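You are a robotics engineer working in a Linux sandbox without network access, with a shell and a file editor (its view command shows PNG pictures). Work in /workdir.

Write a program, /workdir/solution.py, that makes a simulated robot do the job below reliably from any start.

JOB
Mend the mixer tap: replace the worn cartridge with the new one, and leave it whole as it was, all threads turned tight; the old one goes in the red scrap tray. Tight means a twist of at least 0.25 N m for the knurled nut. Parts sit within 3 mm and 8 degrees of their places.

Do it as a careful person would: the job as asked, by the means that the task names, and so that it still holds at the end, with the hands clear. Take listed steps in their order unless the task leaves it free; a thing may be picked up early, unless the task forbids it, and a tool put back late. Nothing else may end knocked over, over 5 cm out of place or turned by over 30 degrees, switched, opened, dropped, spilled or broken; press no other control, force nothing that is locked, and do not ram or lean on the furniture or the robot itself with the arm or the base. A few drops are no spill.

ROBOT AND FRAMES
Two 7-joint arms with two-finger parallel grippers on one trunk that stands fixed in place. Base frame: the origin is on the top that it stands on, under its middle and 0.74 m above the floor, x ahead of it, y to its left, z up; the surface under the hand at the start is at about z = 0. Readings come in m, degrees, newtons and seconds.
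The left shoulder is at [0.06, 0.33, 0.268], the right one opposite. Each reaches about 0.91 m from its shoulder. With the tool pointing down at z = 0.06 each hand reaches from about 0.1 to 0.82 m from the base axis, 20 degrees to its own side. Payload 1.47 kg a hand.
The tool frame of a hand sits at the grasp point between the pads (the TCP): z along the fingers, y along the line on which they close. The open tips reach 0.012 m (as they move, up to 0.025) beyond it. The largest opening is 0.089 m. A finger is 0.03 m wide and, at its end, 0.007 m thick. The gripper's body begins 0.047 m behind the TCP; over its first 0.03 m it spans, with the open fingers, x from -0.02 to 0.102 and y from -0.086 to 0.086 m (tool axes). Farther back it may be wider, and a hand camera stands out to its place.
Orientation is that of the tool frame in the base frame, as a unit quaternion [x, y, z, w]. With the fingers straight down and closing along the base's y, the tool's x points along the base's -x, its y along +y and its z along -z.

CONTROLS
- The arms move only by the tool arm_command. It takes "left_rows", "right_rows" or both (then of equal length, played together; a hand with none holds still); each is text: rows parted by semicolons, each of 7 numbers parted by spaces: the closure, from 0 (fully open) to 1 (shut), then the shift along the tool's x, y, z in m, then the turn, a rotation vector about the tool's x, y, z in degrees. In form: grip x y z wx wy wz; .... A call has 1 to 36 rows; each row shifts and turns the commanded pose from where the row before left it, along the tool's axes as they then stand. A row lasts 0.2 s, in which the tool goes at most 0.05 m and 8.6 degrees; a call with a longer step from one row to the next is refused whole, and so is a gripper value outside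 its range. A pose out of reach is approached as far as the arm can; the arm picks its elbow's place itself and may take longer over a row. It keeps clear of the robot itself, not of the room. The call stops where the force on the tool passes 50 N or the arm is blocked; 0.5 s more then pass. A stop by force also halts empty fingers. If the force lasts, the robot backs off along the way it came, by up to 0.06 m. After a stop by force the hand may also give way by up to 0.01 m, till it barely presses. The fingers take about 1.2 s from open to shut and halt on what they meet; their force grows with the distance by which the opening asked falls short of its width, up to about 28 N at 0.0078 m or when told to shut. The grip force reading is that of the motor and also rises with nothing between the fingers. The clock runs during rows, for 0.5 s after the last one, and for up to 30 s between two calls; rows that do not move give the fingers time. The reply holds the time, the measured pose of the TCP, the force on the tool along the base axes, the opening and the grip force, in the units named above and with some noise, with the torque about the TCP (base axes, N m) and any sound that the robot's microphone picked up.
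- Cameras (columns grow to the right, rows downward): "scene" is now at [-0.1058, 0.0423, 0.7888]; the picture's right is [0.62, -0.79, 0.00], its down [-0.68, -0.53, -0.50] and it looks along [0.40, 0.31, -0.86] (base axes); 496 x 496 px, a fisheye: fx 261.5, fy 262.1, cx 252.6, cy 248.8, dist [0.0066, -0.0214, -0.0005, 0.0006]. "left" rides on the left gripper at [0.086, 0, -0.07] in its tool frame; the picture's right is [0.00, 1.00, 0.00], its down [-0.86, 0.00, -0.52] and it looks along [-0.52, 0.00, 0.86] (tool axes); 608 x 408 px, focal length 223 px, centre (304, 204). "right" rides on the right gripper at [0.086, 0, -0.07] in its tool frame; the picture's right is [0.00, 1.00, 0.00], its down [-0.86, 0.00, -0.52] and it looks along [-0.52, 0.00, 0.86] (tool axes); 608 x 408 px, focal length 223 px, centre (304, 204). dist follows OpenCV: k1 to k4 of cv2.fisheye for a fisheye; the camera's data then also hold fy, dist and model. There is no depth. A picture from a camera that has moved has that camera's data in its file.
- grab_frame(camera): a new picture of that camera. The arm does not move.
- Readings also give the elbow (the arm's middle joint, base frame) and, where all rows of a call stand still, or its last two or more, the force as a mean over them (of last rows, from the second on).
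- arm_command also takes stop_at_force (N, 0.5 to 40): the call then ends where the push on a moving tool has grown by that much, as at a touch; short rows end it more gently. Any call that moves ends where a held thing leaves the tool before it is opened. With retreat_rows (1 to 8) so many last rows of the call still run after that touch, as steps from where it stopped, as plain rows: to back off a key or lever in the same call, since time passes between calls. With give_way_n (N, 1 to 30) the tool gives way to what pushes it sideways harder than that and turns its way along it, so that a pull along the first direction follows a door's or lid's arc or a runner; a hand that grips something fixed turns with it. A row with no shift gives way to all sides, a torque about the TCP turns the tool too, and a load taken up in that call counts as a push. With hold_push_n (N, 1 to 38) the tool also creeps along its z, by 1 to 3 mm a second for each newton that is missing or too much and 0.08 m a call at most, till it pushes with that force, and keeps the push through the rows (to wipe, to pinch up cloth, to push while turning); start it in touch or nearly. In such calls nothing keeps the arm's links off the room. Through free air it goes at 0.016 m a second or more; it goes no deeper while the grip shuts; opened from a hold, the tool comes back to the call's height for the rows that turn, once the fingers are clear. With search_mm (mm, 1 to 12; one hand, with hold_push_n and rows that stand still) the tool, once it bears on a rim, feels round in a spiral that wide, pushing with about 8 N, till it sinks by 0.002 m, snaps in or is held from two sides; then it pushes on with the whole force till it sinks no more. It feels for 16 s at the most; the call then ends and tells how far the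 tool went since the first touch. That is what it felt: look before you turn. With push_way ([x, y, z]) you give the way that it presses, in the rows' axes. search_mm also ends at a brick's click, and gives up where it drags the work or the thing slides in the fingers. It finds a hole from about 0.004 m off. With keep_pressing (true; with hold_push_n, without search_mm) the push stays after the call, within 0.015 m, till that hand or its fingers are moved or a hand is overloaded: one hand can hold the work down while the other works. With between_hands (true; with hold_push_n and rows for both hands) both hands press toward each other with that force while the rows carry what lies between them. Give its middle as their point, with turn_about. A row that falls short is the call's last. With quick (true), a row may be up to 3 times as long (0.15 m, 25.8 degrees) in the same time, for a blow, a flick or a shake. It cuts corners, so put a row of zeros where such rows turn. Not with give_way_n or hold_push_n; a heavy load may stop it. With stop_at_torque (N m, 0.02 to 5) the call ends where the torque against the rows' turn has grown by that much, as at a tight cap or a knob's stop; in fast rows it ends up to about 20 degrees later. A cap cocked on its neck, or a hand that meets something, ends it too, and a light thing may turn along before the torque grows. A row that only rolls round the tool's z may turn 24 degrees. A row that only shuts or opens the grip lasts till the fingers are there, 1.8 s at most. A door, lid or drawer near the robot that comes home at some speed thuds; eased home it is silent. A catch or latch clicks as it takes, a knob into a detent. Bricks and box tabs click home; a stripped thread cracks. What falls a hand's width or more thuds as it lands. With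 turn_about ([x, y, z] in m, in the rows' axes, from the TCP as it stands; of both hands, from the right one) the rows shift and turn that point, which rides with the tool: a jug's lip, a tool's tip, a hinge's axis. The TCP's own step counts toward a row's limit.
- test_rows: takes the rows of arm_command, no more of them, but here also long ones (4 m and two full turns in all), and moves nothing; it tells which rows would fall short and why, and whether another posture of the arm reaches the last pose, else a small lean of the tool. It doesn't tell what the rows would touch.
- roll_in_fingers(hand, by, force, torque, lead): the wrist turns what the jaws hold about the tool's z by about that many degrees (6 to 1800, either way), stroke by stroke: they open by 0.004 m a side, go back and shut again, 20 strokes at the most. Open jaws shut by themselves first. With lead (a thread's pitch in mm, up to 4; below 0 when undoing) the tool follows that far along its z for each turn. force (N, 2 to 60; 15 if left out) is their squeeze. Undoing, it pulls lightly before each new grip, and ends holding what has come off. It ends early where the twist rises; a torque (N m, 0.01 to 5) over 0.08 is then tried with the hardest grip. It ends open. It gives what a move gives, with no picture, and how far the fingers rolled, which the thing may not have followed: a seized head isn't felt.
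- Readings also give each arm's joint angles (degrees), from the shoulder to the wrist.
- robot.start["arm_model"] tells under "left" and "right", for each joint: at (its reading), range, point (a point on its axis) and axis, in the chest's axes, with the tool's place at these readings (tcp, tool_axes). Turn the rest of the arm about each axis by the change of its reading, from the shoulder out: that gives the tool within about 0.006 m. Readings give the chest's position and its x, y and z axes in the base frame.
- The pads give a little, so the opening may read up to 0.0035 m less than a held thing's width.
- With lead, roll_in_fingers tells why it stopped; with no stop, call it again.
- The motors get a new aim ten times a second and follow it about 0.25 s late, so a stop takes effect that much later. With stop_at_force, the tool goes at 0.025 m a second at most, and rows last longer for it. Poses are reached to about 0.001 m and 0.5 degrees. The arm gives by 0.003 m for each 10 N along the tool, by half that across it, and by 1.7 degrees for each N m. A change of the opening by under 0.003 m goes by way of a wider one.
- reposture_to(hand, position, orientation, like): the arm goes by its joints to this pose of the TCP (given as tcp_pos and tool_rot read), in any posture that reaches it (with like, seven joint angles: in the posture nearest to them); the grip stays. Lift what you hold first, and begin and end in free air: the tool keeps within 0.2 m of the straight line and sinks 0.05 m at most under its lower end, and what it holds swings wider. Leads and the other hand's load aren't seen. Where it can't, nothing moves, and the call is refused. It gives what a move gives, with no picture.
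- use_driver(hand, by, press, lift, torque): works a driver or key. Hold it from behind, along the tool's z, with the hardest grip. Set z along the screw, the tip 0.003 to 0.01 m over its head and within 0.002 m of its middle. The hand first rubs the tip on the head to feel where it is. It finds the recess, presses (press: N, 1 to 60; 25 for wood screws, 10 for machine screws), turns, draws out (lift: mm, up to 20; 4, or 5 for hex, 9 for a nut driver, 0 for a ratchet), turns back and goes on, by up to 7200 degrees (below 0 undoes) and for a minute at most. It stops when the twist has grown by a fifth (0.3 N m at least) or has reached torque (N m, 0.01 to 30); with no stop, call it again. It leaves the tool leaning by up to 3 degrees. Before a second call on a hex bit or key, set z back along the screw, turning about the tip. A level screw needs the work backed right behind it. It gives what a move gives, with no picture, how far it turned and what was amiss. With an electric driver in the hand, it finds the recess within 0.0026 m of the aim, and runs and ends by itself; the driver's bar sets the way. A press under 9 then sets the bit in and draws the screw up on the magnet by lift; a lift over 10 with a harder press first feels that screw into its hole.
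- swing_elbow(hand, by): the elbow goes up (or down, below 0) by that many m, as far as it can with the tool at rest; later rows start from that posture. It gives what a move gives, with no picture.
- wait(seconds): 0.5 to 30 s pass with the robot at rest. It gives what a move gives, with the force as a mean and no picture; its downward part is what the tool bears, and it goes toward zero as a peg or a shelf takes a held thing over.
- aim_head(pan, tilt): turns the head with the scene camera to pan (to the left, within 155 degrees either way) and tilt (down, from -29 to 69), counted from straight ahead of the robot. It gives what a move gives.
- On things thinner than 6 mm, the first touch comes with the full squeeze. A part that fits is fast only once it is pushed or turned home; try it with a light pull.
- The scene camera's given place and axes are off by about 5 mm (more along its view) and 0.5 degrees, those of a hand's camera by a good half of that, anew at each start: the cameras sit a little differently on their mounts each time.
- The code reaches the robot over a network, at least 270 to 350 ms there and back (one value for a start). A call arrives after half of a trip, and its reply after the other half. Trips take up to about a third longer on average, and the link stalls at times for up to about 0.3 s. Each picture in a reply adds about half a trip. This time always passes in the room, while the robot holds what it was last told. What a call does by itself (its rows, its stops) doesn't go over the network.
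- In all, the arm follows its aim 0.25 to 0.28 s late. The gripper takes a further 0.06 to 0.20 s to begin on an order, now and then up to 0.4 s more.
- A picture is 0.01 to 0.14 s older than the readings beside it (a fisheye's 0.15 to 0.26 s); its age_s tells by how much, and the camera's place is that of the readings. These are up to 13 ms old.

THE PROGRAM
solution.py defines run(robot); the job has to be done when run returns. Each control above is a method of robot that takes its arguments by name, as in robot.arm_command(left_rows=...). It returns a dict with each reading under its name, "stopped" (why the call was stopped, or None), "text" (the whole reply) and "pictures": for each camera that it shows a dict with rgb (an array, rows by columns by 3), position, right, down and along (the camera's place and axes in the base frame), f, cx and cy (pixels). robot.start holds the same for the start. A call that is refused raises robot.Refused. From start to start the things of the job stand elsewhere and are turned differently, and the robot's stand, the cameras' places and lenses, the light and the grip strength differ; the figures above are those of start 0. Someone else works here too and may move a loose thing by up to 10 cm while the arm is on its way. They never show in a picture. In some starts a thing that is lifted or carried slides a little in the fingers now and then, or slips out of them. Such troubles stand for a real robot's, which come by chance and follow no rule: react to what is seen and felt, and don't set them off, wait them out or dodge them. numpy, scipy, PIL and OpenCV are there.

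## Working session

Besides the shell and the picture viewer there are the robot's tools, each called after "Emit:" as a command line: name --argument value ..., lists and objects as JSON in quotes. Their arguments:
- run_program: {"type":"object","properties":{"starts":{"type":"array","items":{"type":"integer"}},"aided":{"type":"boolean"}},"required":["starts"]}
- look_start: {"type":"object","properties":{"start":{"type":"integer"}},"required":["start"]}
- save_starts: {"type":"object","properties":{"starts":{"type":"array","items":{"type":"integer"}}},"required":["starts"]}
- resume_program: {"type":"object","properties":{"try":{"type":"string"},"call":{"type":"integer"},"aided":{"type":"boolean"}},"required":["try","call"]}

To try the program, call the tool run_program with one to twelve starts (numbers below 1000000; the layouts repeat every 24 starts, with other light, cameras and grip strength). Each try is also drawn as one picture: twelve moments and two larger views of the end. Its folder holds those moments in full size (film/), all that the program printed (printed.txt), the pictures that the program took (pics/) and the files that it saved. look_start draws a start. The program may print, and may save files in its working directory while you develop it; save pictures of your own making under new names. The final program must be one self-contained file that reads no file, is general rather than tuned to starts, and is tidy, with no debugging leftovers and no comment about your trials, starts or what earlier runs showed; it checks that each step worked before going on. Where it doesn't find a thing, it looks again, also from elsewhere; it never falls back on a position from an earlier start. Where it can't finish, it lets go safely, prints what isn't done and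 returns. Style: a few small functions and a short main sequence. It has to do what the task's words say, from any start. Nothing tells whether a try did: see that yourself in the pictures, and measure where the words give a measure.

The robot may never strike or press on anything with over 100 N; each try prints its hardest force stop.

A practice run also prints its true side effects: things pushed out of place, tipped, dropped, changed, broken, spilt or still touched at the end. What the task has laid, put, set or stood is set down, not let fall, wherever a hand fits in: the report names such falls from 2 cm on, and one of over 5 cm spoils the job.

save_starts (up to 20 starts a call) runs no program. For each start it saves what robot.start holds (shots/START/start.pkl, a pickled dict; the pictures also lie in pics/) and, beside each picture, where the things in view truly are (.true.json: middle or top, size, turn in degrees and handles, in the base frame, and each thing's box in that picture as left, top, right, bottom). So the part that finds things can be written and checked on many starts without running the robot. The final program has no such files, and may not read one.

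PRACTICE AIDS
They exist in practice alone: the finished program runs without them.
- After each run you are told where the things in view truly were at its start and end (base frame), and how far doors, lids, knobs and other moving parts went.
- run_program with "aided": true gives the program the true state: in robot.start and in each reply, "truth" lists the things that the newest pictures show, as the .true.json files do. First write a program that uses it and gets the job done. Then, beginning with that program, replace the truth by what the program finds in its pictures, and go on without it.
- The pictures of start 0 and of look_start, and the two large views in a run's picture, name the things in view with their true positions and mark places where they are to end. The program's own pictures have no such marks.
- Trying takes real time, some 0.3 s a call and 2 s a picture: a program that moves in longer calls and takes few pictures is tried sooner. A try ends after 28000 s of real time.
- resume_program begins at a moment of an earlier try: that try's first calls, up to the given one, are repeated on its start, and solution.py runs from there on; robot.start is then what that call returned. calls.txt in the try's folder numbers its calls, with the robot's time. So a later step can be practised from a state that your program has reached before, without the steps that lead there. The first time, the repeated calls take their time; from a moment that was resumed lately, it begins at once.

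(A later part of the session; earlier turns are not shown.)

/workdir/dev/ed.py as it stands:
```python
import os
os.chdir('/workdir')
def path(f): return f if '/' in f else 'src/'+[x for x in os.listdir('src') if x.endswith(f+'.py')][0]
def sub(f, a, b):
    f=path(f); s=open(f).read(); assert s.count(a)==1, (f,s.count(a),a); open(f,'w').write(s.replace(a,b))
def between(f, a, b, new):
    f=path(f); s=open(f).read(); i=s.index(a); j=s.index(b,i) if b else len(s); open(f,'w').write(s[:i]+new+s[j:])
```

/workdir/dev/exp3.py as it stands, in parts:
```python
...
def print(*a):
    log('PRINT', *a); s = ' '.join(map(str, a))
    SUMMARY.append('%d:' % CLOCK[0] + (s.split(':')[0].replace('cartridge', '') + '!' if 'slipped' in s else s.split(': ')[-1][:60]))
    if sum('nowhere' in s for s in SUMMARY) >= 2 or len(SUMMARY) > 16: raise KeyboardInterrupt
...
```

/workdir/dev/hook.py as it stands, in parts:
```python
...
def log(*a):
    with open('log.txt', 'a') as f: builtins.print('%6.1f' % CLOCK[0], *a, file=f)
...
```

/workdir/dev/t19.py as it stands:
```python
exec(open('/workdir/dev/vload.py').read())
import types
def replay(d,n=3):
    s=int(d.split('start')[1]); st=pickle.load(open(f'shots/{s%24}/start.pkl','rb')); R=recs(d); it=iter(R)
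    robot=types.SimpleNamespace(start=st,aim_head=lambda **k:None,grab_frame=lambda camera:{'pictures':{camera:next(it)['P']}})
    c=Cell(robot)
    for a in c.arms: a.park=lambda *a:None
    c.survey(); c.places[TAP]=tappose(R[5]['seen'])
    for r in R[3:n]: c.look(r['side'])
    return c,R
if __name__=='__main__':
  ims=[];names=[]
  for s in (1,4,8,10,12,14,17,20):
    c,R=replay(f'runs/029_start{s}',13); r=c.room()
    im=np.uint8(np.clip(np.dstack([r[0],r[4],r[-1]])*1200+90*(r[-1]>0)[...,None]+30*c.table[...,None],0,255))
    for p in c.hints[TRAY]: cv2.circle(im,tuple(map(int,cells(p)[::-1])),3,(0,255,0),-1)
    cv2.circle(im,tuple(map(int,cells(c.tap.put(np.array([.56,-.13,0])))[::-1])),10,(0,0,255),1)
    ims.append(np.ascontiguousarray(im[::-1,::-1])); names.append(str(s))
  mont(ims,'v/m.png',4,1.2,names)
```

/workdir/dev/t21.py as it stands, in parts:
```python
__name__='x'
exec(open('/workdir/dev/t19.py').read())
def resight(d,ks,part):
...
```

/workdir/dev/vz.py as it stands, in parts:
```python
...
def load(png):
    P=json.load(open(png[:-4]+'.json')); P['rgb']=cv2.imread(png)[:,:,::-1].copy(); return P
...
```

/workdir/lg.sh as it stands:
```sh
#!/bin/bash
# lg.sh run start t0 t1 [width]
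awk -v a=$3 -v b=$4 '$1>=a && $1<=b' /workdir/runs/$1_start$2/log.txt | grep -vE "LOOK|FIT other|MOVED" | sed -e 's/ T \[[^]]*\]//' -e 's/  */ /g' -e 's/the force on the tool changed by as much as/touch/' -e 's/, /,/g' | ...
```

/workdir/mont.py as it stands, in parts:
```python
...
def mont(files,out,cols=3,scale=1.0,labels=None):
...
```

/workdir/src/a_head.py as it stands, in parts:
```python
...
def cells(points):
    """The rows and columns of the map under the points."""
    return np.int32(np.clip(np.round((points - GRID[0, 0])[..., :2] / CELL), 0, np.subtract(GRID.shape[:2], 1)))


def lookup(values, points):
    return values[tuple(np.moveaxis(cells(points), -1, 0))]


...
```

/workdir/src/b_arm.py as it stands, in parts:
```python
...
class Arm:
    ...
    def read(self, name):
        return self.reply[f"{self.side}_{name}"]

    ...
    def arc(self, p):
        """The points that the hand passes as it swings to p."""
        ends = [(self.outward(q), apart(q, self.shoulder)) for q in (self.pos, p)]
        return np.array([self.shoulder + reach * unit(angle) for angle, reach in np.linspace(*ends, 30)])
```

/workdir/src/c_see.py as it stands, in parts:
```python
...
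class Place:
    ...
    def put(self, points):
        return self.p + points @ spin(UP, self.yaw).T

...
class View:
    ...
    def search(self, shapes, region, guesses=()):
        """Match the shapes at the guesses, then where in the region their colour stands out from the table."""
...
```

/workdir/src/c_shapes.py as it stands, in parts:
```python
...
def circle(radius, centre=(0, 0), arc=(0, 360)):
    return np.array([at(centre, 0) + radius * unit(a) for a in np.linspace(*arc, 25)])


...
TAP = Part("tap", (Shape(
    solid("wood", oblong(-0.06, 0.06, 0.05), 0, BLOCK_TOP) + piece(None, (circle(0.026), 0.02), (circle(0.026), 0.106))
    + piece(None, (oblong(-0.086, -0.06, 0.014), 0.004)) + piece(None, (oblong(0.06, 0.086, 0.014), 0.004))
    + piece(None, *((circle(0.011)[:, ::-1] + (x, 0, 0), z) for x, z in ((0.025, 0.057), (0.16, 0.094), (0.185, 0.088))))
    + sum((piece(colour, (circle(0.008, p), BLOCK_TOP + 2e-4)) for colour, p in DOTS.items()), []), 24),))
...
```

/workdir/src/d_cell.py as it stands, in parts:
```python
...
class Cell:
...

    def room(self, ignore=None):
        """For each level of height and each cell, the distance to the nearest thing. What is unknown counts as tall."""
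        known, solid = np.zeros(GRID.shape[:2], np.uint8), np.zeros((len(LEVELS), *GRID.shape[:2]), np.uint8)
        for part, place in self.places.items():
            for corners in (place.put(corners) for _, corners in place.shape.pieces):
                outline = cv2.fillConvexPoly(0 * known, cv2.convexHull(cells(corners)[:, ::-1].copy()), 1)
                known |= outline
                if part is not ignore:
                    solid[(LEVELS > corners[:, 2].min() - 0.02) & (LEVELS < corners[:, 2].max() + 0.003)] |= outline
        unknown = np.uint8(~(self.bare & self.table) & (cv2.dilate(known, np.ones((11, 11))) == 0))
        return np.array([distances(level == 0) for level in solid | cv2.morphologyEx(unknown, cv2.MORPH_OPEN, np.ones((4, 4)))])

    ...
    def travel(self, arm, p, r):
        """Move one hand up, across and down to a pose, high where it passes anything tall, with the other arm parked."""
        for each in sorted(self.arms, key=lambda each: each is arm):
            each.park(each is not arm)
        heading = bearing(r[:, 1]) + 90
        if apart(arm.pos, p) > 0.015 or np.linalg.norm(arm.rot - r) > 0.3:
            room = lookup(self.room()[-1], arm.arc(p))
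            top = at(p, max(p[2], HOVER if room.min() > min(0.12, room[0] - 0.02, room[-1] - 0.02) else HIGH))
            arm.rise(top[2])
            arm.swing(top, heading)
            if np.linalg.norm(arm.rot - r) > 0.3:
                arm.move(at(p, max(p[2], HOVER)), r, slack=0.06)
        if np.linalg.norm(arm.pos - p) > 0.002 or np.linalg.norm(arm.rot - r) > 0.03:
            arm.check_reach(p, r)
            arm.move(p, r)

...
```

```bash
cd /workdir; python3 dev/slips.py 033; ./lg.sh 033 62 960 1015 170; grep -h -B1 "REFUSED" runs/033_start*/log.txt | cut -c1-330
```

```text
033_start48 435.6 new cartridge move from [-0.18 -0.14  0.09] at [-0.18 -0.14  0.23] -> [-0.18 -0.12  0.04] 0
033_start53 443.9 new cartridge move from [-0.14  0.19  0.06] at [-0.14  0.19  0.09] -> [-0.14  0.19  0.04] 0
033_start53 803.7 handle move from [ 0.29 -0.07  0.05] at [ 0.29 -0.07  0.22] -> [ 0.34 -0.16  0.01] 90
033_start58 674.8 trim dome move from [ 0.08 -0.13  0.06] at [ 0.08 -0.13  0.22] -> [ 0.03 -0.14  0.01] 0
033_start59 618.7 trim dome move from [-0.28  0.16  0.06] at [-0.28  0.17  0.23] -> [-0.26  0.29  0.01] 180
033_start59 705.0 trim dome move from [-0.27  0.2   0.23] at [-0.27  0.2   0.11] -> [-0.22  0.19  0.01] 180
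033_start62 126.2 handle reposture_to from [-0.   -0.    0.23] at [ 0.11 -0.07  0.25] -> [ 0.04 -0.07  0.01] 174
033_start62 309.9 knurled nut feel from [-0.03 -0.14  0.07] at [-0.03 -0.14  0.04] -> [-0.03 -0.14  0.01] 0
033_start62 527.8 new cartridge move from [-0.18 -0.11  0.09] at [-0.18 -0.11  0.2 ] -> [-0.19 -0.11  0.04] 0
033_start62 999.7 handle reposture_to from [ 0.07 -0.12  0.35] at [-0.32 -0.16  0.35] -> [ 0.01 -0.09 -0.73] 174
033_start65 281.0 knurled nut reposture_to from [-0.   -0.    0.23] at [ 0.16 -0.13  0.23] -> [ 0.37 -0.03  0.01] 180
033_start68 374.1 worn cartridge move from [0.51 0.19 0.23] at [0.51 0.19 0.35] -> [0.51 0.18 0.04] 0
 962.5 fingers r [0.1957,-0.07,0.2298] h 62.3 lean 0.1 F [-0.04,-0.03,0.15] w 0.071 J [ 60 -35 1 148 1 67 0] 
 964.8 reposture_to r [0.2111,-0.0589,0.2301] h -0.6 lean 0.2 F [-0.6,0.3,0.1] w 0.071 J [ 58 -31 2 145 1 66 60] 
 966.9 move r [0.2112,-0.0594,0.23] h -0.7 lean 29.8 F [-0.3,-0.7,0.7] w 0.071 J [ 58 -15 -12 133 18 83 42] 
 974.4 move r [0.2109,-0.0605,0.0721] h -0.7 lean 29.9 F [0.0,-0.9,-0.1] w 0.071 J [ 57 1 -10 144 25 58 29] 
 974.4 FIT score 0.10 shape 0 at [ 0.1668 -0.0597 0. ] err [-12.7 -0.2] yaw 161.3 tilt 174
 974.4 FIT score 0.09 shape 1 at [ 0.1903 -0.0582 0. ] err [10.7 1.3] yaw 15.7 tilt 174
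 974.4 FIT score 0.10 shape 2 at [ 0.1943 -0.0593 0. ] err [14.7 0.2] yaw -12.4 tilt 174
 974.4 FIT score 0.17 shape 3 at [ 0.1775 -0.0593 0. ] err [-2. 0.2] yaw -176.8 tilt 174
 979.5 move r [0.2096,-0.0576,0.0717] h 0.8 lean 30.1 F [0.6,-0.3,-0.3] w 0.071 J [ 57 2 -10 143 25 58 28] 
 981.0 move r [0.2094,-0.0591,0.0709] h 1.4 lean 30.1 F [0.5,-0.5,-0.1] w 0.071 J [ 57 2 -10 143 25 58 27] 
 985.4 feel r [0.1875,-0.0602,0.0316] h 1.4 lean 30.1 F [0.2,-0.6,-0.1] w 0.071 J [ 58 6 -7 147 30 51 24] 
 986.9 move r [0.187,-0.059,0.0331] h 0.7 lean 30.1 F [0.2,-0.1,1.7] w 0.071 J [ 58 6 -7 147 30 51 25] 
 988.7 fingers r [0.1891,-0.0571,0.0362] h 0.6 lean 29.8 F [1.52,-0.42,4.06] w 0.0369 J [ 58 6 -7 146 30 51 26] 
 991.2 move r [0.2369,-0.0574,0.0623] h 0.6 lean 30.0 F [0.4,0.5,-1.1] w 0.0366 J [ 55 6 -10 139 25 59 26] 
 991.2 HELD handle in tool [13.3 0.9 44.6] centre [ 1.6 32.4 27.3] yaw err -177.0 tilt 175 tilt (60,0)
 994.3 move r [0.2368,-0.0574,0.2] h 0.6 lean 30.0 F [0.3,-0.7,-0.9] w 0.0366 J [ 58 -9 -15 131 18 80 36] 
 996.5 move r [0.2369,-0.0589,0.3503] h 0.7 lean 0.0 F [-0.4,0.7,1.0] w 0.0366 J [ 59 -29 -1 124 0 85 57] 
 999.7 reposture_to r [0.2743,-0.4491,0.3542] h 26.6 lean 0.4 F [-0.6,-0.7,0.8] w 0.0 J [-25 -45 -2 133 -1 92 -53] heard: thud,thud stopped (right hand): the held thing l
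 999.7 PRINT fit handle: the handle slipped from the fingers
1000.7 fingers r [0.2756,-0.4477,0.3528] h 26.8 lean 0.4 F [0.2,0.12,0.29] w 0.0 J [-25 -45 -2 133 -1 91 -53] 
1003.7 reposture_to r [0.1145,-0.1309,0.2296] h 27.0 lean 0.3 F [-0.6,0.6,1.0] w 0.0 J [ 72 -57 2 159 1 78 45] 
1005.5 move r [0.1159,-0.1311,0.2072] h 27.0 lean 0.4 F [0.0,1.0,-0.4] w 0.0 J [ 71 -58 1 163 2 74 45] 
1006.9 move r [0.115,-0.1304,0.2061] h 27.0 lean 0.3 F [-0.8,0.4,0.2] w 0.0 J [ 71 -57 2 162 2 74 45] 
1010.1 feel r [0.116,-0.1319,0.1775] h 27.0 lean 0.3 F [-0.4,0.2,-0.7] w 0.0 J [ 71 -57 2 167 2 69 45] 
1011.7 move r [0.1163,-0.1322,0.23] h 27.0 lean 0.2 F [0.1,0.2,1.0] w 0.0 J [ 71 -58 1 159 1 78 45] 
1011.7 PRESS handle proud -7.0
1011.7 TRUE {'name': 'tap handle','centre': [0.203,-0.118,-0.728],'size': [0.099,0.036,0.034],'yaw': -93.0,'tilt': 174,'foot_top_z': [-0.749,-0.706]}
1014.8 fingers r [0.1163,-0.1322,0.2298] h 27.0 lean 0.2 F [-0.06,0.03,-0.18] w 0.0889 J [ 71 -58 1 159 1 78 45] 
 415.5    reposture_to r [0.1739, -0.2923, 1.128] h 18.3 lean 174.9 F [-0.3, 0.2, -0.2] T [0.03, -0.03, -0.02] w 0.0889 J [ 20  -8  -1  49   0 -35   0] 
 415.5 REFUSED reposture_to it found no way there; nothing moved {'hand': 'left', 'position': [0.3335362340702971, 0.03805372772125737, 0.35], 'orientation': [0.9174940286388088, -0.3977495536290753, 0.0, 0.0], 'like': [46.87513477576149, -14.95087858307713, 0.0, 1
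--
 739.7    reposture_to r [0.4363, -0.466, 0.3498] h -19.7 lean 0.1 F [-0.2, -1.0, -0.3] T [0.01, -0.01, 0.0] w 0.0001 J [-19 -15   0 112   0  82   0] 
 739.7 REFUSED reposture_to it found no way there; nothing moved {'hand': 'right', 'position': [0.17288617712989793, -0.3708027150568277, 1.1280999999999999], 'orientation': [0.042968065036685696, -0.0075097497381991845, 0.9841304876699928, 0.17200154733110656], 'l
```

```bash
cd /workdir; cat > dev/slips2.py <<'EOF'
import sys,re,glob,pickle,numpy as np
rows=[]
num=lambda s:np.array(re.search(r'\[([^\]]*)\]',s).group(1).replace(',',' ').split(),float)
for d in sorted(sum((glob.glob(f'runs/{r}_start*') for r in sys.argv[1:]),[])):
    try: L=open(d+'/log.txt').read().split('\n')
    except Exception: continue
    fs=sorted(glob.glob(d+'/data/*.pkl'))
    for i,l in enumerate(L):
        if 'slipped' in l and 'PRINT' in l:
            try:
                name=re.search(r'the (.*) slipped',l).group(1); mv=[x for x in L[:i] if ' lean ' in x]; p=num(mv[-1]); q=num(mv[-2])
            except Exception: continue
            n=[int(x.split()[2]) for x in L[i:] if ' LOOK ' in x][:6]; t=None
            for k in n:
                r=pickle.load(open(fs[k-1],'rb')); tt=[x for x in r['truth'] if x['name']=={'handle':'tap handle'}.get(name,name)]
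                if tt: t=tt[0]; break
            c=np.array(t['centre']) if t else np.array([9,9,-9.])
            u=p[:2]-q[:2]; s=np.clip((c[:2]-q[:2])@u/(u@u+1e-9),0,1); dist=np.linalg.norm(c[:2]-q[:2]-s*u)
            rows.append((p[2],q[2],d[5:],name[:6],mv[-1].split()[1][:6],round(float(np.linalg.norm(u)),2),round(float(dist),2),'OFF' if c[2]<-0.1 else ''))
for r in sorted(rows): print('%.2f (from %.2f)'%r[:2],*r[2:])
EOF
python3 dev/slips2.py 016 017 018 019 020 021 022 023 024 025 026 027 028 033
```

```text
0.04 (from 0.07) 033_start62 knurle feel 0.0 0.0 
0.04 (from 0.07) 027_start45 knurle feel 0.0 0.01 
0.05 (from 0.02) 021_start38 knurle follow 0.0 0.0 
0.06 (from 0.05) 022_start17 handle move 0.0 0.03 
0.06 (from 0.23) 021_start26 handle follow 0.2 0.07 
0.08 (from 0.23) 023_start0 handle move 0.0 0.11 
0.08 (from 0.23) 023_start0 handle move 0.0 0.09 
0.09 (from 0.06) 033_start53 new ca move 0.0 0.0 
0.09 (from 0.06) 028_start14 new ca move 0.0 0.0 
0.09 (from 0.23) 028_start17 knurle move 0.0 0.06 
0.11 (from 0.23) 033_start59 trim d move 0.0 0.05 
0.11 (from 0.23) 025_start5 handle move 0.0 0.3 
0.11 (from 0.23) 028_start17 trim d move 0.0 0.17 
0.14 (from 0.23) 026_start35 trim d move 0.0 0.04 
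0.14 (from 0.23) 025_start0 handle move 0.0 0.23 
0.15 (from 0.23) 027_start39 trim d move 0.0 0.14 
0.17 (from 0.15) 026_start44 knurle move 0.0 0.0 
0.18 (from 0.13) 021_start26 trim d follow 0.0 0.0 
0.18 (from 0.35) 028_start5 trim d move 0.0 0.13 
0.19 (from 0.14) 026_start44 knurle move 0.0 0.0 
0.19 (from 0.14) 028_start0 knurle move 0.0 0.0 
0.20 (from 0.09) 033_start62 new ca move 0.0 0.01 
0.22 (from 0.08) 025_start5 handle move 0.0 0.05 
0.22 (from 0.05) 033_start53 handle move 0.0 0.11 
0.22 (from 0.06) 033_start58 trim d move 0.0 0.04 
0.22 (from 0.06) 028_start17 knurle move 0.0 0.05 
0.23 (from 0.09) 033_start48 new ca move 0.0 0.02 
0.23 (from 0.06) 023_start5 new ca move 0.0 0.04 
0.23 (from 0.06) 033_start59 trim d move 0.0 0.12 
0.23 (from 0.23) 023_start0 handle repost 0.0 0.03 
0.23 (from 0.23) 033_start65 knurle repost 0.21 0.23 
0.23 (from 0.23) 022_start17 new ca repost 0.18 0.04 
0.23 (from 0.18) 027_start40 worn c move 0.0 0.09 
0.23 (from 0.23) 023_start0 knurle repost 0.06 0.01 
0.23 (from 0.23) 028_start0 trim d repost 0.23 0.02 
0.23 (from 0.06) 027_start43 knurle move 0.0 0.03 
0.25 (from 0.23) 033_start62 handle repost 0.13 0.03 
0.25 (from 0.23) 023_start0 handle repost 0.08 0.02 
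0.26 (from 0.09) 028_start0 new ca move 0.0 0.0 
0.31 (from 0.23) 021_start47 worn c follow 0.53 0.0 
0.32 (from 0.06) 028_start0 new ca move 0.0 0.08 
0.35 (from 0.09) 028_start0 new ca move 0.0 0.08 
0.35 (from 0.23) 033_start68 worn c move 0.0 0.01 
0.35 (from 0.35) 033_start62 handle repost 0.39 0.04 OFF
0.36 (from 0.35) 028_start5 new ca repost 0.32 0.03 
```

```bash
cd /workdir; python3 - <<'EOF'
import glob,pickle,numpy as np,re
for d in sorted(glob.glob('runs/0[123]*_start*')):
    got=set()
    for f in sorted(glob.glob(d+'/data/*.pkl')):
        try: r=pickle.load(open(f,'rb'))
        except Exception: continue
        for t in r.get('truth',[]):
            if 'centre' in t and t['centre'][2]<-0.1 and t['name'] not in got:
                got.add(t['name']); print(f[5:],t['name'],t['centre'],'hand',np.round(r['pos'],2))
EOF
grep -l "on the floor" runs/*/*.txt runs/*/*.json 2>/dev/null | head; ls runs/033_start62
```

```text
023_start10/data/044_peek.pkl tap handle [0.717, 0.534, -0.728] hand [0.32 0.37 0.23]
028_start5/data/016_spilt.pkl tap handle [-0.218, -0.165, -0.726] hand [ 0.22 -0.17  0.23]
030_start14/data/050_peek.pkl trim dome [0.54, -0.893, -0.726] hand [ 0.27 -0.13  0.23]
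030_start5/data/069_peek.pkl knurled nut [-0.62, -1.217, -0.716] hand [ 0.39 -0.48  0.23]
030_start6/data/016_spilt.pkl tap handle [0.395, -0.188, -0.728] hand [ 0.23 -0.17  0.22]
030_start6/data/044_peek.pkl knurled nut [1.41, -0.373, -0.732] hand [ 0.22 -0.05  0.23]
030_start7/data/021_spilt.pkl trim dome [0.241, 0.16, -0.713] hand [0.53 0.14 0.21]
033_start62/data/056_pressed.pkl tap handle [0.203, -0.118, -0.728] hand [ 0.12 -0.13  0.23]
calls.txt
data
film
film.png
log.txt
pics
printed.txt
room.png
solution.py
```

```bash
cd /workdir; cat > dev/t23.py <<'EOF'
import sys,re,glob,numpy as np
num=lambda s:np.array(re.search(r'\[([^\]]*)\]',s).group(1).replace(',',' ').split(),float)
YAW={**{k:180 for k in range(24)},4:90,6:90,16:90,5:-45,8:-45,10:90,11:-90,12:-90,21:-90,23:-90,14:90,17:90,20:-90}
for d in sorted(sum((glob.glob(f'runs/{r}_start*') for r in sys.argv[1:]),[])):
    L=open(d+'/log.txt').read().split('\n'); lay=int(d.split('start')[1])%24
    tap=num([l for l in L if ' TAP ' in l][0].split(' at ')[1]); a=np.radians(YAW[lay]); R=np.array([[np.cos(a),-np.sin(a)],[np.sin(a),np.cos(a)]])
    out=[]; held=None; high=False
    for l in L:
        if 'PICK' in l: held=l.split()[2][:4]; high=False
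        if held and ' lean ' in l:
            w=float(re.search(r' w (\S+)',l).group(1)); p=num(l)
            if 'reposture' in l and p[2]>0.3 and 0.015<w<0.056: high=True
            if ' feel ' in l and 'touch' in l.replace('the force on the tool changed','touch') and w<0.056 and p[2]<0.1:
                q=(p-tap)[:2]@R; out.append('%s%s(%.2f,%.2f)'%(held,'^' if high else '',*q)); held=None
        if 'PRESS' in l and held and high: out.append(held+'^fit'); held=None
    print(lay,*out)
EOF
python3 dev/t23.py 033
```

```text
0 hand(0.29,-0.08) trim(0.14,-0.13) knur(-0.06,-0.13) worn^(0.56,-0.13) new(0.04,-0.13)
2 hand(0.27,-0.09) trim(0.16,-0.12) knur(-0.07,-0.13) worn^(0.56,-0.13)
4 hand(0.16,-0.13) trim(0.07,-0.12) knur(-0.20,-0.11) worn(0.13,-0.06) worn(0.57,-0.13)
5 hand(0.29,-0.07) trim(0.16,-0.13) knur^(-0.23,0.25) worn^(0.56,-0.13) new^fit knur^fit hand(0.30,-0.06)
10 hand(-0.15,-0.15) trim(0.08,-0.13) knur(-0.01,-0.15) worn(0.56,-0.13)
11 hand(-0.22,0.03) trim(-0.28,0.16) knur(0.30,0.06) worn(0.56,-0.13) trim^fit trim^(0.22,0.12) trim(0.31,0.06)
14 trim^(0.20,-0.13) knur(-0.03,-0.14) worn(0.11,-0.13) worn^(0.56,-0.13) new(0.12,-0.14) trim^fit
17 hand(-0.21,-0.07) trim(-0.11,-0.11) worn^(0.56,-0.13) knur(0.17,-0.14) knur(0.17,-0.14)
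20 hand(-0.34,0.14) trim(-0.06,0.14) knur(0.25,0.13) worn^fit worn^(0.56,-0.13)
21 hand(-0.18,0.10) trim(-0.05,0.14) knur(-0.25,0.02) worn^(0.56,-0.13)
```

```bash
cd /workdir; cat > /tmp/e5.py <<'EOF'
exec(open('/workdir/dev/ed.py').read())
sub('cell', '''    def room(self, ignore=None):
        """For each level of height and each cell, the distance to the nearest thing. What is unknown counts as tall."""
''', '''    def room(self, ignore=None, area=True):
        """For each level of height and each cell, the distance to the nearest thing; unknown parts of the area are tall."""
''')
sub('cell', 'unknown = np.uint8(~(self.bare & self.table) & (cv2', 'unknown = np.uint8(area & ~(self.bare & self.table) & (cv2')
sub('cell', 'room = lookup(self.room()[-1], arm.arc(p))', 'room = lookup(self.room(area=self.table)[-1], arm.arc(p))')
EOF
python3 /tmp/e5.py; cat > dev/t24.py <<'EOF'
__name__='x'
exec(open('/workdir/dev/t19.py').read())
ims=[];names=[]
for s in (48,52,53,58,59,62,65,68):
    c,R=replay(f'runs/033_start{s}',14); r=c.room(area=c.table)
    im=np.uint8(np.clip(np.dstack([r[0]*600,(r[-1]>0.12)*80,(r[-1]==0)*255])+50*c.table[...,None],0,255))
    for a in c.arms: cv2.circle(im,tuple(map(int,cells(a.shoulder)[::-1])),3,(255,255,255),-1)
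    cv2.circle(im,tuple(map(int,cells(c.tap.put(np.array([.56,-.13,0])))[::-1])),10,(0,255,255),1)
    ims.append(np.ascontiguousarray(im[::-1,::-1])); names.append(str(s))
mont(ims,'v/m.png',4,1.2,names)
EOF
python3 dev/t24.py
```

```text
(no output)
```

View /workdir/v/m.png

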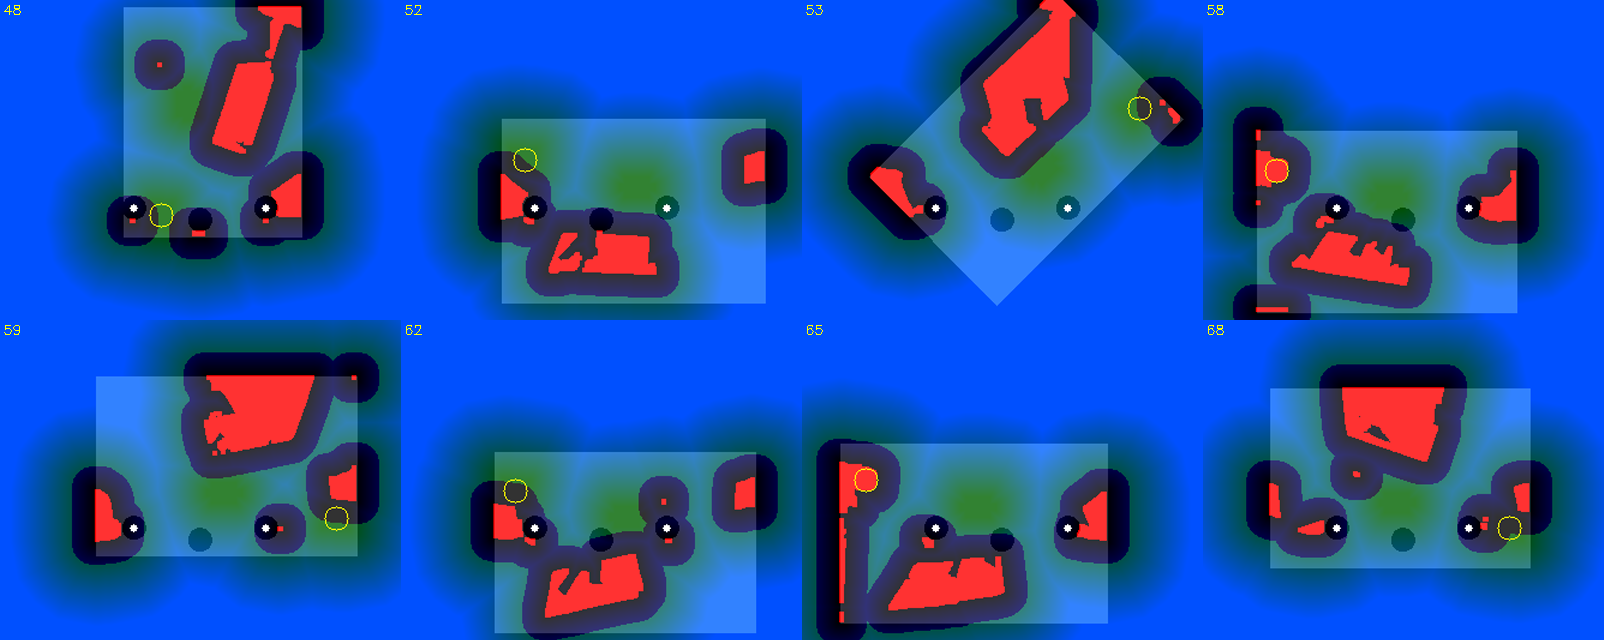

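```bash
cd /workdir; for s in 58 52 50; do echo == $s; grep -E "heard|STEP|PRESS" runs/033_start$s/log.txt | sed -e 's/ h .*J \[[^]]*\]//' | cut -c1-130; done; grep TRUE runs/033_start50/log.txt
```

```text
== 58
  89.5 STEP inspect new cartridge True
 132.0 STEP remove handle True
 155.8    fingers l [0.1157, 0.07, 0.1298] heard: pop 
 182.9 STEP remove trim dome True
 326.3 STEP remove knurled nut True
 395.1 STEP scrap worn cartridge True
 476.5 PRESS new cartridge proud 0.3
 476.5 STEP fit new cartridge True
 642.9 PRESS knurled nut proud 0.2
 642.9 STEP fit knurled nut True
 690.3 PRESS trim dome proud -7.0
 746.3    nudge l [0.1147, 0.0711, 0.1281] the left tool went since the first touch: [-0.0009, 0.0012, -0.017] heard: snap stopped
 763.8 PRESS trim dome proud 0.0
 763.8 STEP fit trim dome True
 831.0 PRESS handle proud -0.2
 831.0 STEP fit handle True
 840.4 STEP withdraw scrap tray True
== 52
  99.0 STEP inspect new cartridge True
 136.5 STEP remove handle True
 159.7    move r [0.1638, -0.1803, 0.1833] heard: pop 
 183.8 STEP remove trim dome True
 371.0 STEP remove knurled nut True
 509.5 STEP scrap worn cartridge True
 589.1 PRESS new cartridge proud 0.2
 589.1 STEP fit new cartridge True
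 740.4 PRESS knurled nut proud 0.3
 740.4 STEP fit knurled nut True
 795.1    nudge r [0.1634, -0.182, 0.128] the right tool went since the first touch: [-0.0004, -0.0013, -0.0073] heard: snap stopp
 812.5 PRESS trim dome proud 1.4
 812.5 STEP fit trim dome True
 873.9 PRESS handle proud 0.1
 873.9 STEP fit handle True
 883.1 STEP withdraw scrap tray True
== 50
  97.7 STEP inspect new cartridge True
 146.0 STEP remove handle True
 171.2    move l [0.5804, 0.0646, 0.1834] heard: pop 
 197.5 STEP remove trim dome True
 316.8 STEP remove knurled nut True
 391.4 STEP scrap worn cartridge True
 454.8 PRESS new cartridge proud 0.4
 454.8 STEP fit new cartridge True
 611.7 PRESS knurled nut proud 0.3
 611.7 STEP fit knurled nut True
 658.0    feel l [0.5795, 0.0649, 0.1286] heard: snap stopped in row 23 (left hand): the force on the tool changed by as much as 
 676.2 PRESS trim dome proud 0.2
 676.2 STEP fit trim dome True
 753.1 PRESS handle proud -0.1
 753.1 STEP fit handle True
 761.7 STEP withdraw scrap tray True
 454.8 TRUE {'name': 'new cartridge', 'centre': [0.58, 0.065, 0.115], 'size': [0.035, 0.035, 0.069], 'yaw': 179.0, 'tilt': 0, 'foot_top_z': [0.08, 0.149]}
 611.7 TRUE {'name': 'knurled nut', 'centre': [0.58, 0.065, 0.113], 'size': [0.048, 0.048, 0.016], 'yaw': 153.0, 'tilt': 0, 'foot_top_z': [0.105, 0.121]}
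 676.2 TRUE {'name': 'trim dome', 'centre': [0.58, 0.065, 0.117], 'size': [0.054, 0.054, 0.028], 'yaw': -169.0, 'tilt': 0, 'foot_top_z': [0.103, 0.131]}
 753.1 TRUE {'name': 'tap handle', 'centre': [0.548, 0.065, 0.15], 'size': [0.099, 0.036, 0.034], 'yaw': 179.0, 'tilt': 3, 'foot_top_z': [0.13, 0.17]}
```

```bash
cd /workdir; for d in runs/033* runs/032* runs/029*; do grep "TRUE {'name': 'tap handle'" $d/log.txt | tail -1; done | sed -e "s/.*'centre'//" -e "s/'size[^]]*\]//" | grep "0\.1[45]" | awk '{print $4,$9,$11,$12}' | sort | uniq -c; python3 - <<'EOF'
import pickle,glob
r=pickle.load(open(sorted(glob.glob('runs/033_start50/data/*.pkl'))[5],'rb'))
for t in r['seen'].values(): print(t)
EOF
grep -h "PRESS" runs/033*/log.txt | awk '$NF>-3 && $NF<5 {print $3,$NF}' | sort | awk '{a[$1]=a[$1]" "$2} END{for(k in a) print k,a[k]}'
```

```text
     20 0.15], 3, [0.13, 0.17]}
      4 0.15], 3, [0.131, 0.17]}
{'name': 'new cartridge', 'centre': [0.534, 0.164, 0.035], 'size': [0.035, 0.035, 0.069], 'yaw': -47.0, 'tilt': 0, 'foot_top_z': [0.0, 0.069]}
{'name': 'tap handle', 'centre': [0.548, 0.065, 0.15], 'size': [0.099, 0.036, 0.034], 'yaw': 180.0, 'tilt': 3, 'foot_top_z': [0.13, 0.17]}
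{'name': 'trim dome', 'centre': [0.58, 0.065, 0.117], 'size': [0.054, 0.054, 0.028], 'yaw': 180.0, 'tilt': 0, 'foot_top_z': [0.103, 0.131]}
{'name': 'scrap', 'top': [0.02, 0.195, 0.004], 'size': [0.124, 0.094], 'yaw': 176.0}
{'name': 'leaflet', 'centre': [0.581, -0.182, 0.133], 'size': [0.42, 0.193, 0.265], 'yaw': 162.0, 'tilt': 0, 'foot_top_z': [0.0, 0.265]}
new  -0.0 0.1 0.2 0.3 0.3 0.3 0.4 0.4 0.4 0.4
trim  0.0 0.0 0.0 0.0 0.0 0.1 0.1 0.2 0.3 1.4
knurled  0.2 0.3 0.3 0.3 0.3 0.4 0.4 0.4 0.4 0.4
handle  -0.1 -0.2 -0.2 -0.2 0.0 0.1 0.1 0.1 0.2
```

```bash
cd /workdir; mkdir -p dev/old/v30 && cp src/* dev/old/v30/; awk 'length>120 {print FILENAME":"FNR": "$0}' src/*.py
```

```text
src/b_arm.py:75:         tilt = pitch * unit(heading - 90) + bank * unit(heading) if pitch or bank else self.lean(p) * unit(self.outward(p) - 90)
src/b_arm.py:154:                                     orientation=Rotation.from_matrix(r).as_quat().tolist(), like=[float(j) for j in joints])
src/c_see.py:82:         self.colours["brass"] = np.maximum(self.colours["brass"], within(rgb[..., :2].min(2), 245, 999, 10))    # in glare
src/c_see.py:127:         masks = [cv2.resize(np.float32(canvas == k), size, interpolation=cv2.INTER_AREA) for k in range(len(pieces) + 1)]
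src/c_shapes.py:62:     + piece(None, *((circle(0.011)[:, ::-1] + (x, 0, 0), z) for x, z in ((0.025, 0.057), (0.16, 0.094), (0.185, 0.088))))
src/c_shapes.py:66:     piece("grey", (circle(0.018), 0), (circle(0.018), 0.018), (circle(0.015), 0.022)) + piece("grey", (circle(0.015), 0.0221))
src/c_shapes.py:67:     + piece("grey", (oblong(0.016, 0.017, 0.0065), 0.0185), (oblong(0.08, 0.081, 0.007), 0.028), (oblong(0.08, 0.081, 0.007), 0.032)),
src/c_shapes.py:79: NEW = Part("new cartridge", cartridge("grey", "brass"), width=0.024, grip=0.063, gap=0, top=0.069, seat=0.08, entry=0.113)
src/d_cell.py:9: FINGER = np.array([*product((-0.016, 0.016), (0.044, 0.052), [0.014]), *product((-0.02, 0.02), (0.035, 0.086), [-0.047])])
src/d_cell.py:33:         """For each level of height and each cell, the distance to the nearest thing; unknown parts of the area are tall."""
src/d_cell.py:42:         return np.array([distances(level == 0) for level in solid | cv2.morphologyEx(unknown, cv2.MORPH_OPEN, np.ones((4, 4)))])
src/d_cell.py:45:         """How far the points lie outside the region in which these arms work at ease, the helper's elbow over the table."""
src/d_cell.py:49:             cost += np.maximum(0, (0.22 if set(arms) == {arm} else 0.28) - reach) + (arm in arms) * np.maximum(0, reach - 0.6)
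src/d_cell.py:60:         return min(self.arms, key=lambda arm: apart(p, arm.shoulder) + 10 * self.awkward(p, arm) - 0.5 * (arm is wanted))
src/d_cell.py:63:         """Move one hand up, across and down to a pose, high where it passes anything tall, with the other arm parked."""
src/d_cell.py:79:         """Of some (drawback, position, axes), take the pose with the most room that has not failed yet; stop short of it."""
src/d_cell.py:130:         """Take a picture from as nearly over the target as the hand gets at ease, from a spot not yet used in this search."""
src/d_cell.py:148:             if other not in (part, TRAY) and (not loose or (place := view.fit(place.shape, place.p, 0.04)).score > other.sure):
src/d_cell.py:153:         return view.search(part.shapes, self.table & ((apart(GRID, arm.pos) < 0.35) | (apart(GRID, target) < 0.15)), [target])
src/e_job.py:114:     """Stand the held part where the table is free, near the tap, off the edge and in reach of the arm that will take it."""
src/e_job.py:307:     print("Not done: " + ", ".join(f"{step.__name__} {part.name}" for step, part in steps) if steps else "The tap is mended.")
```

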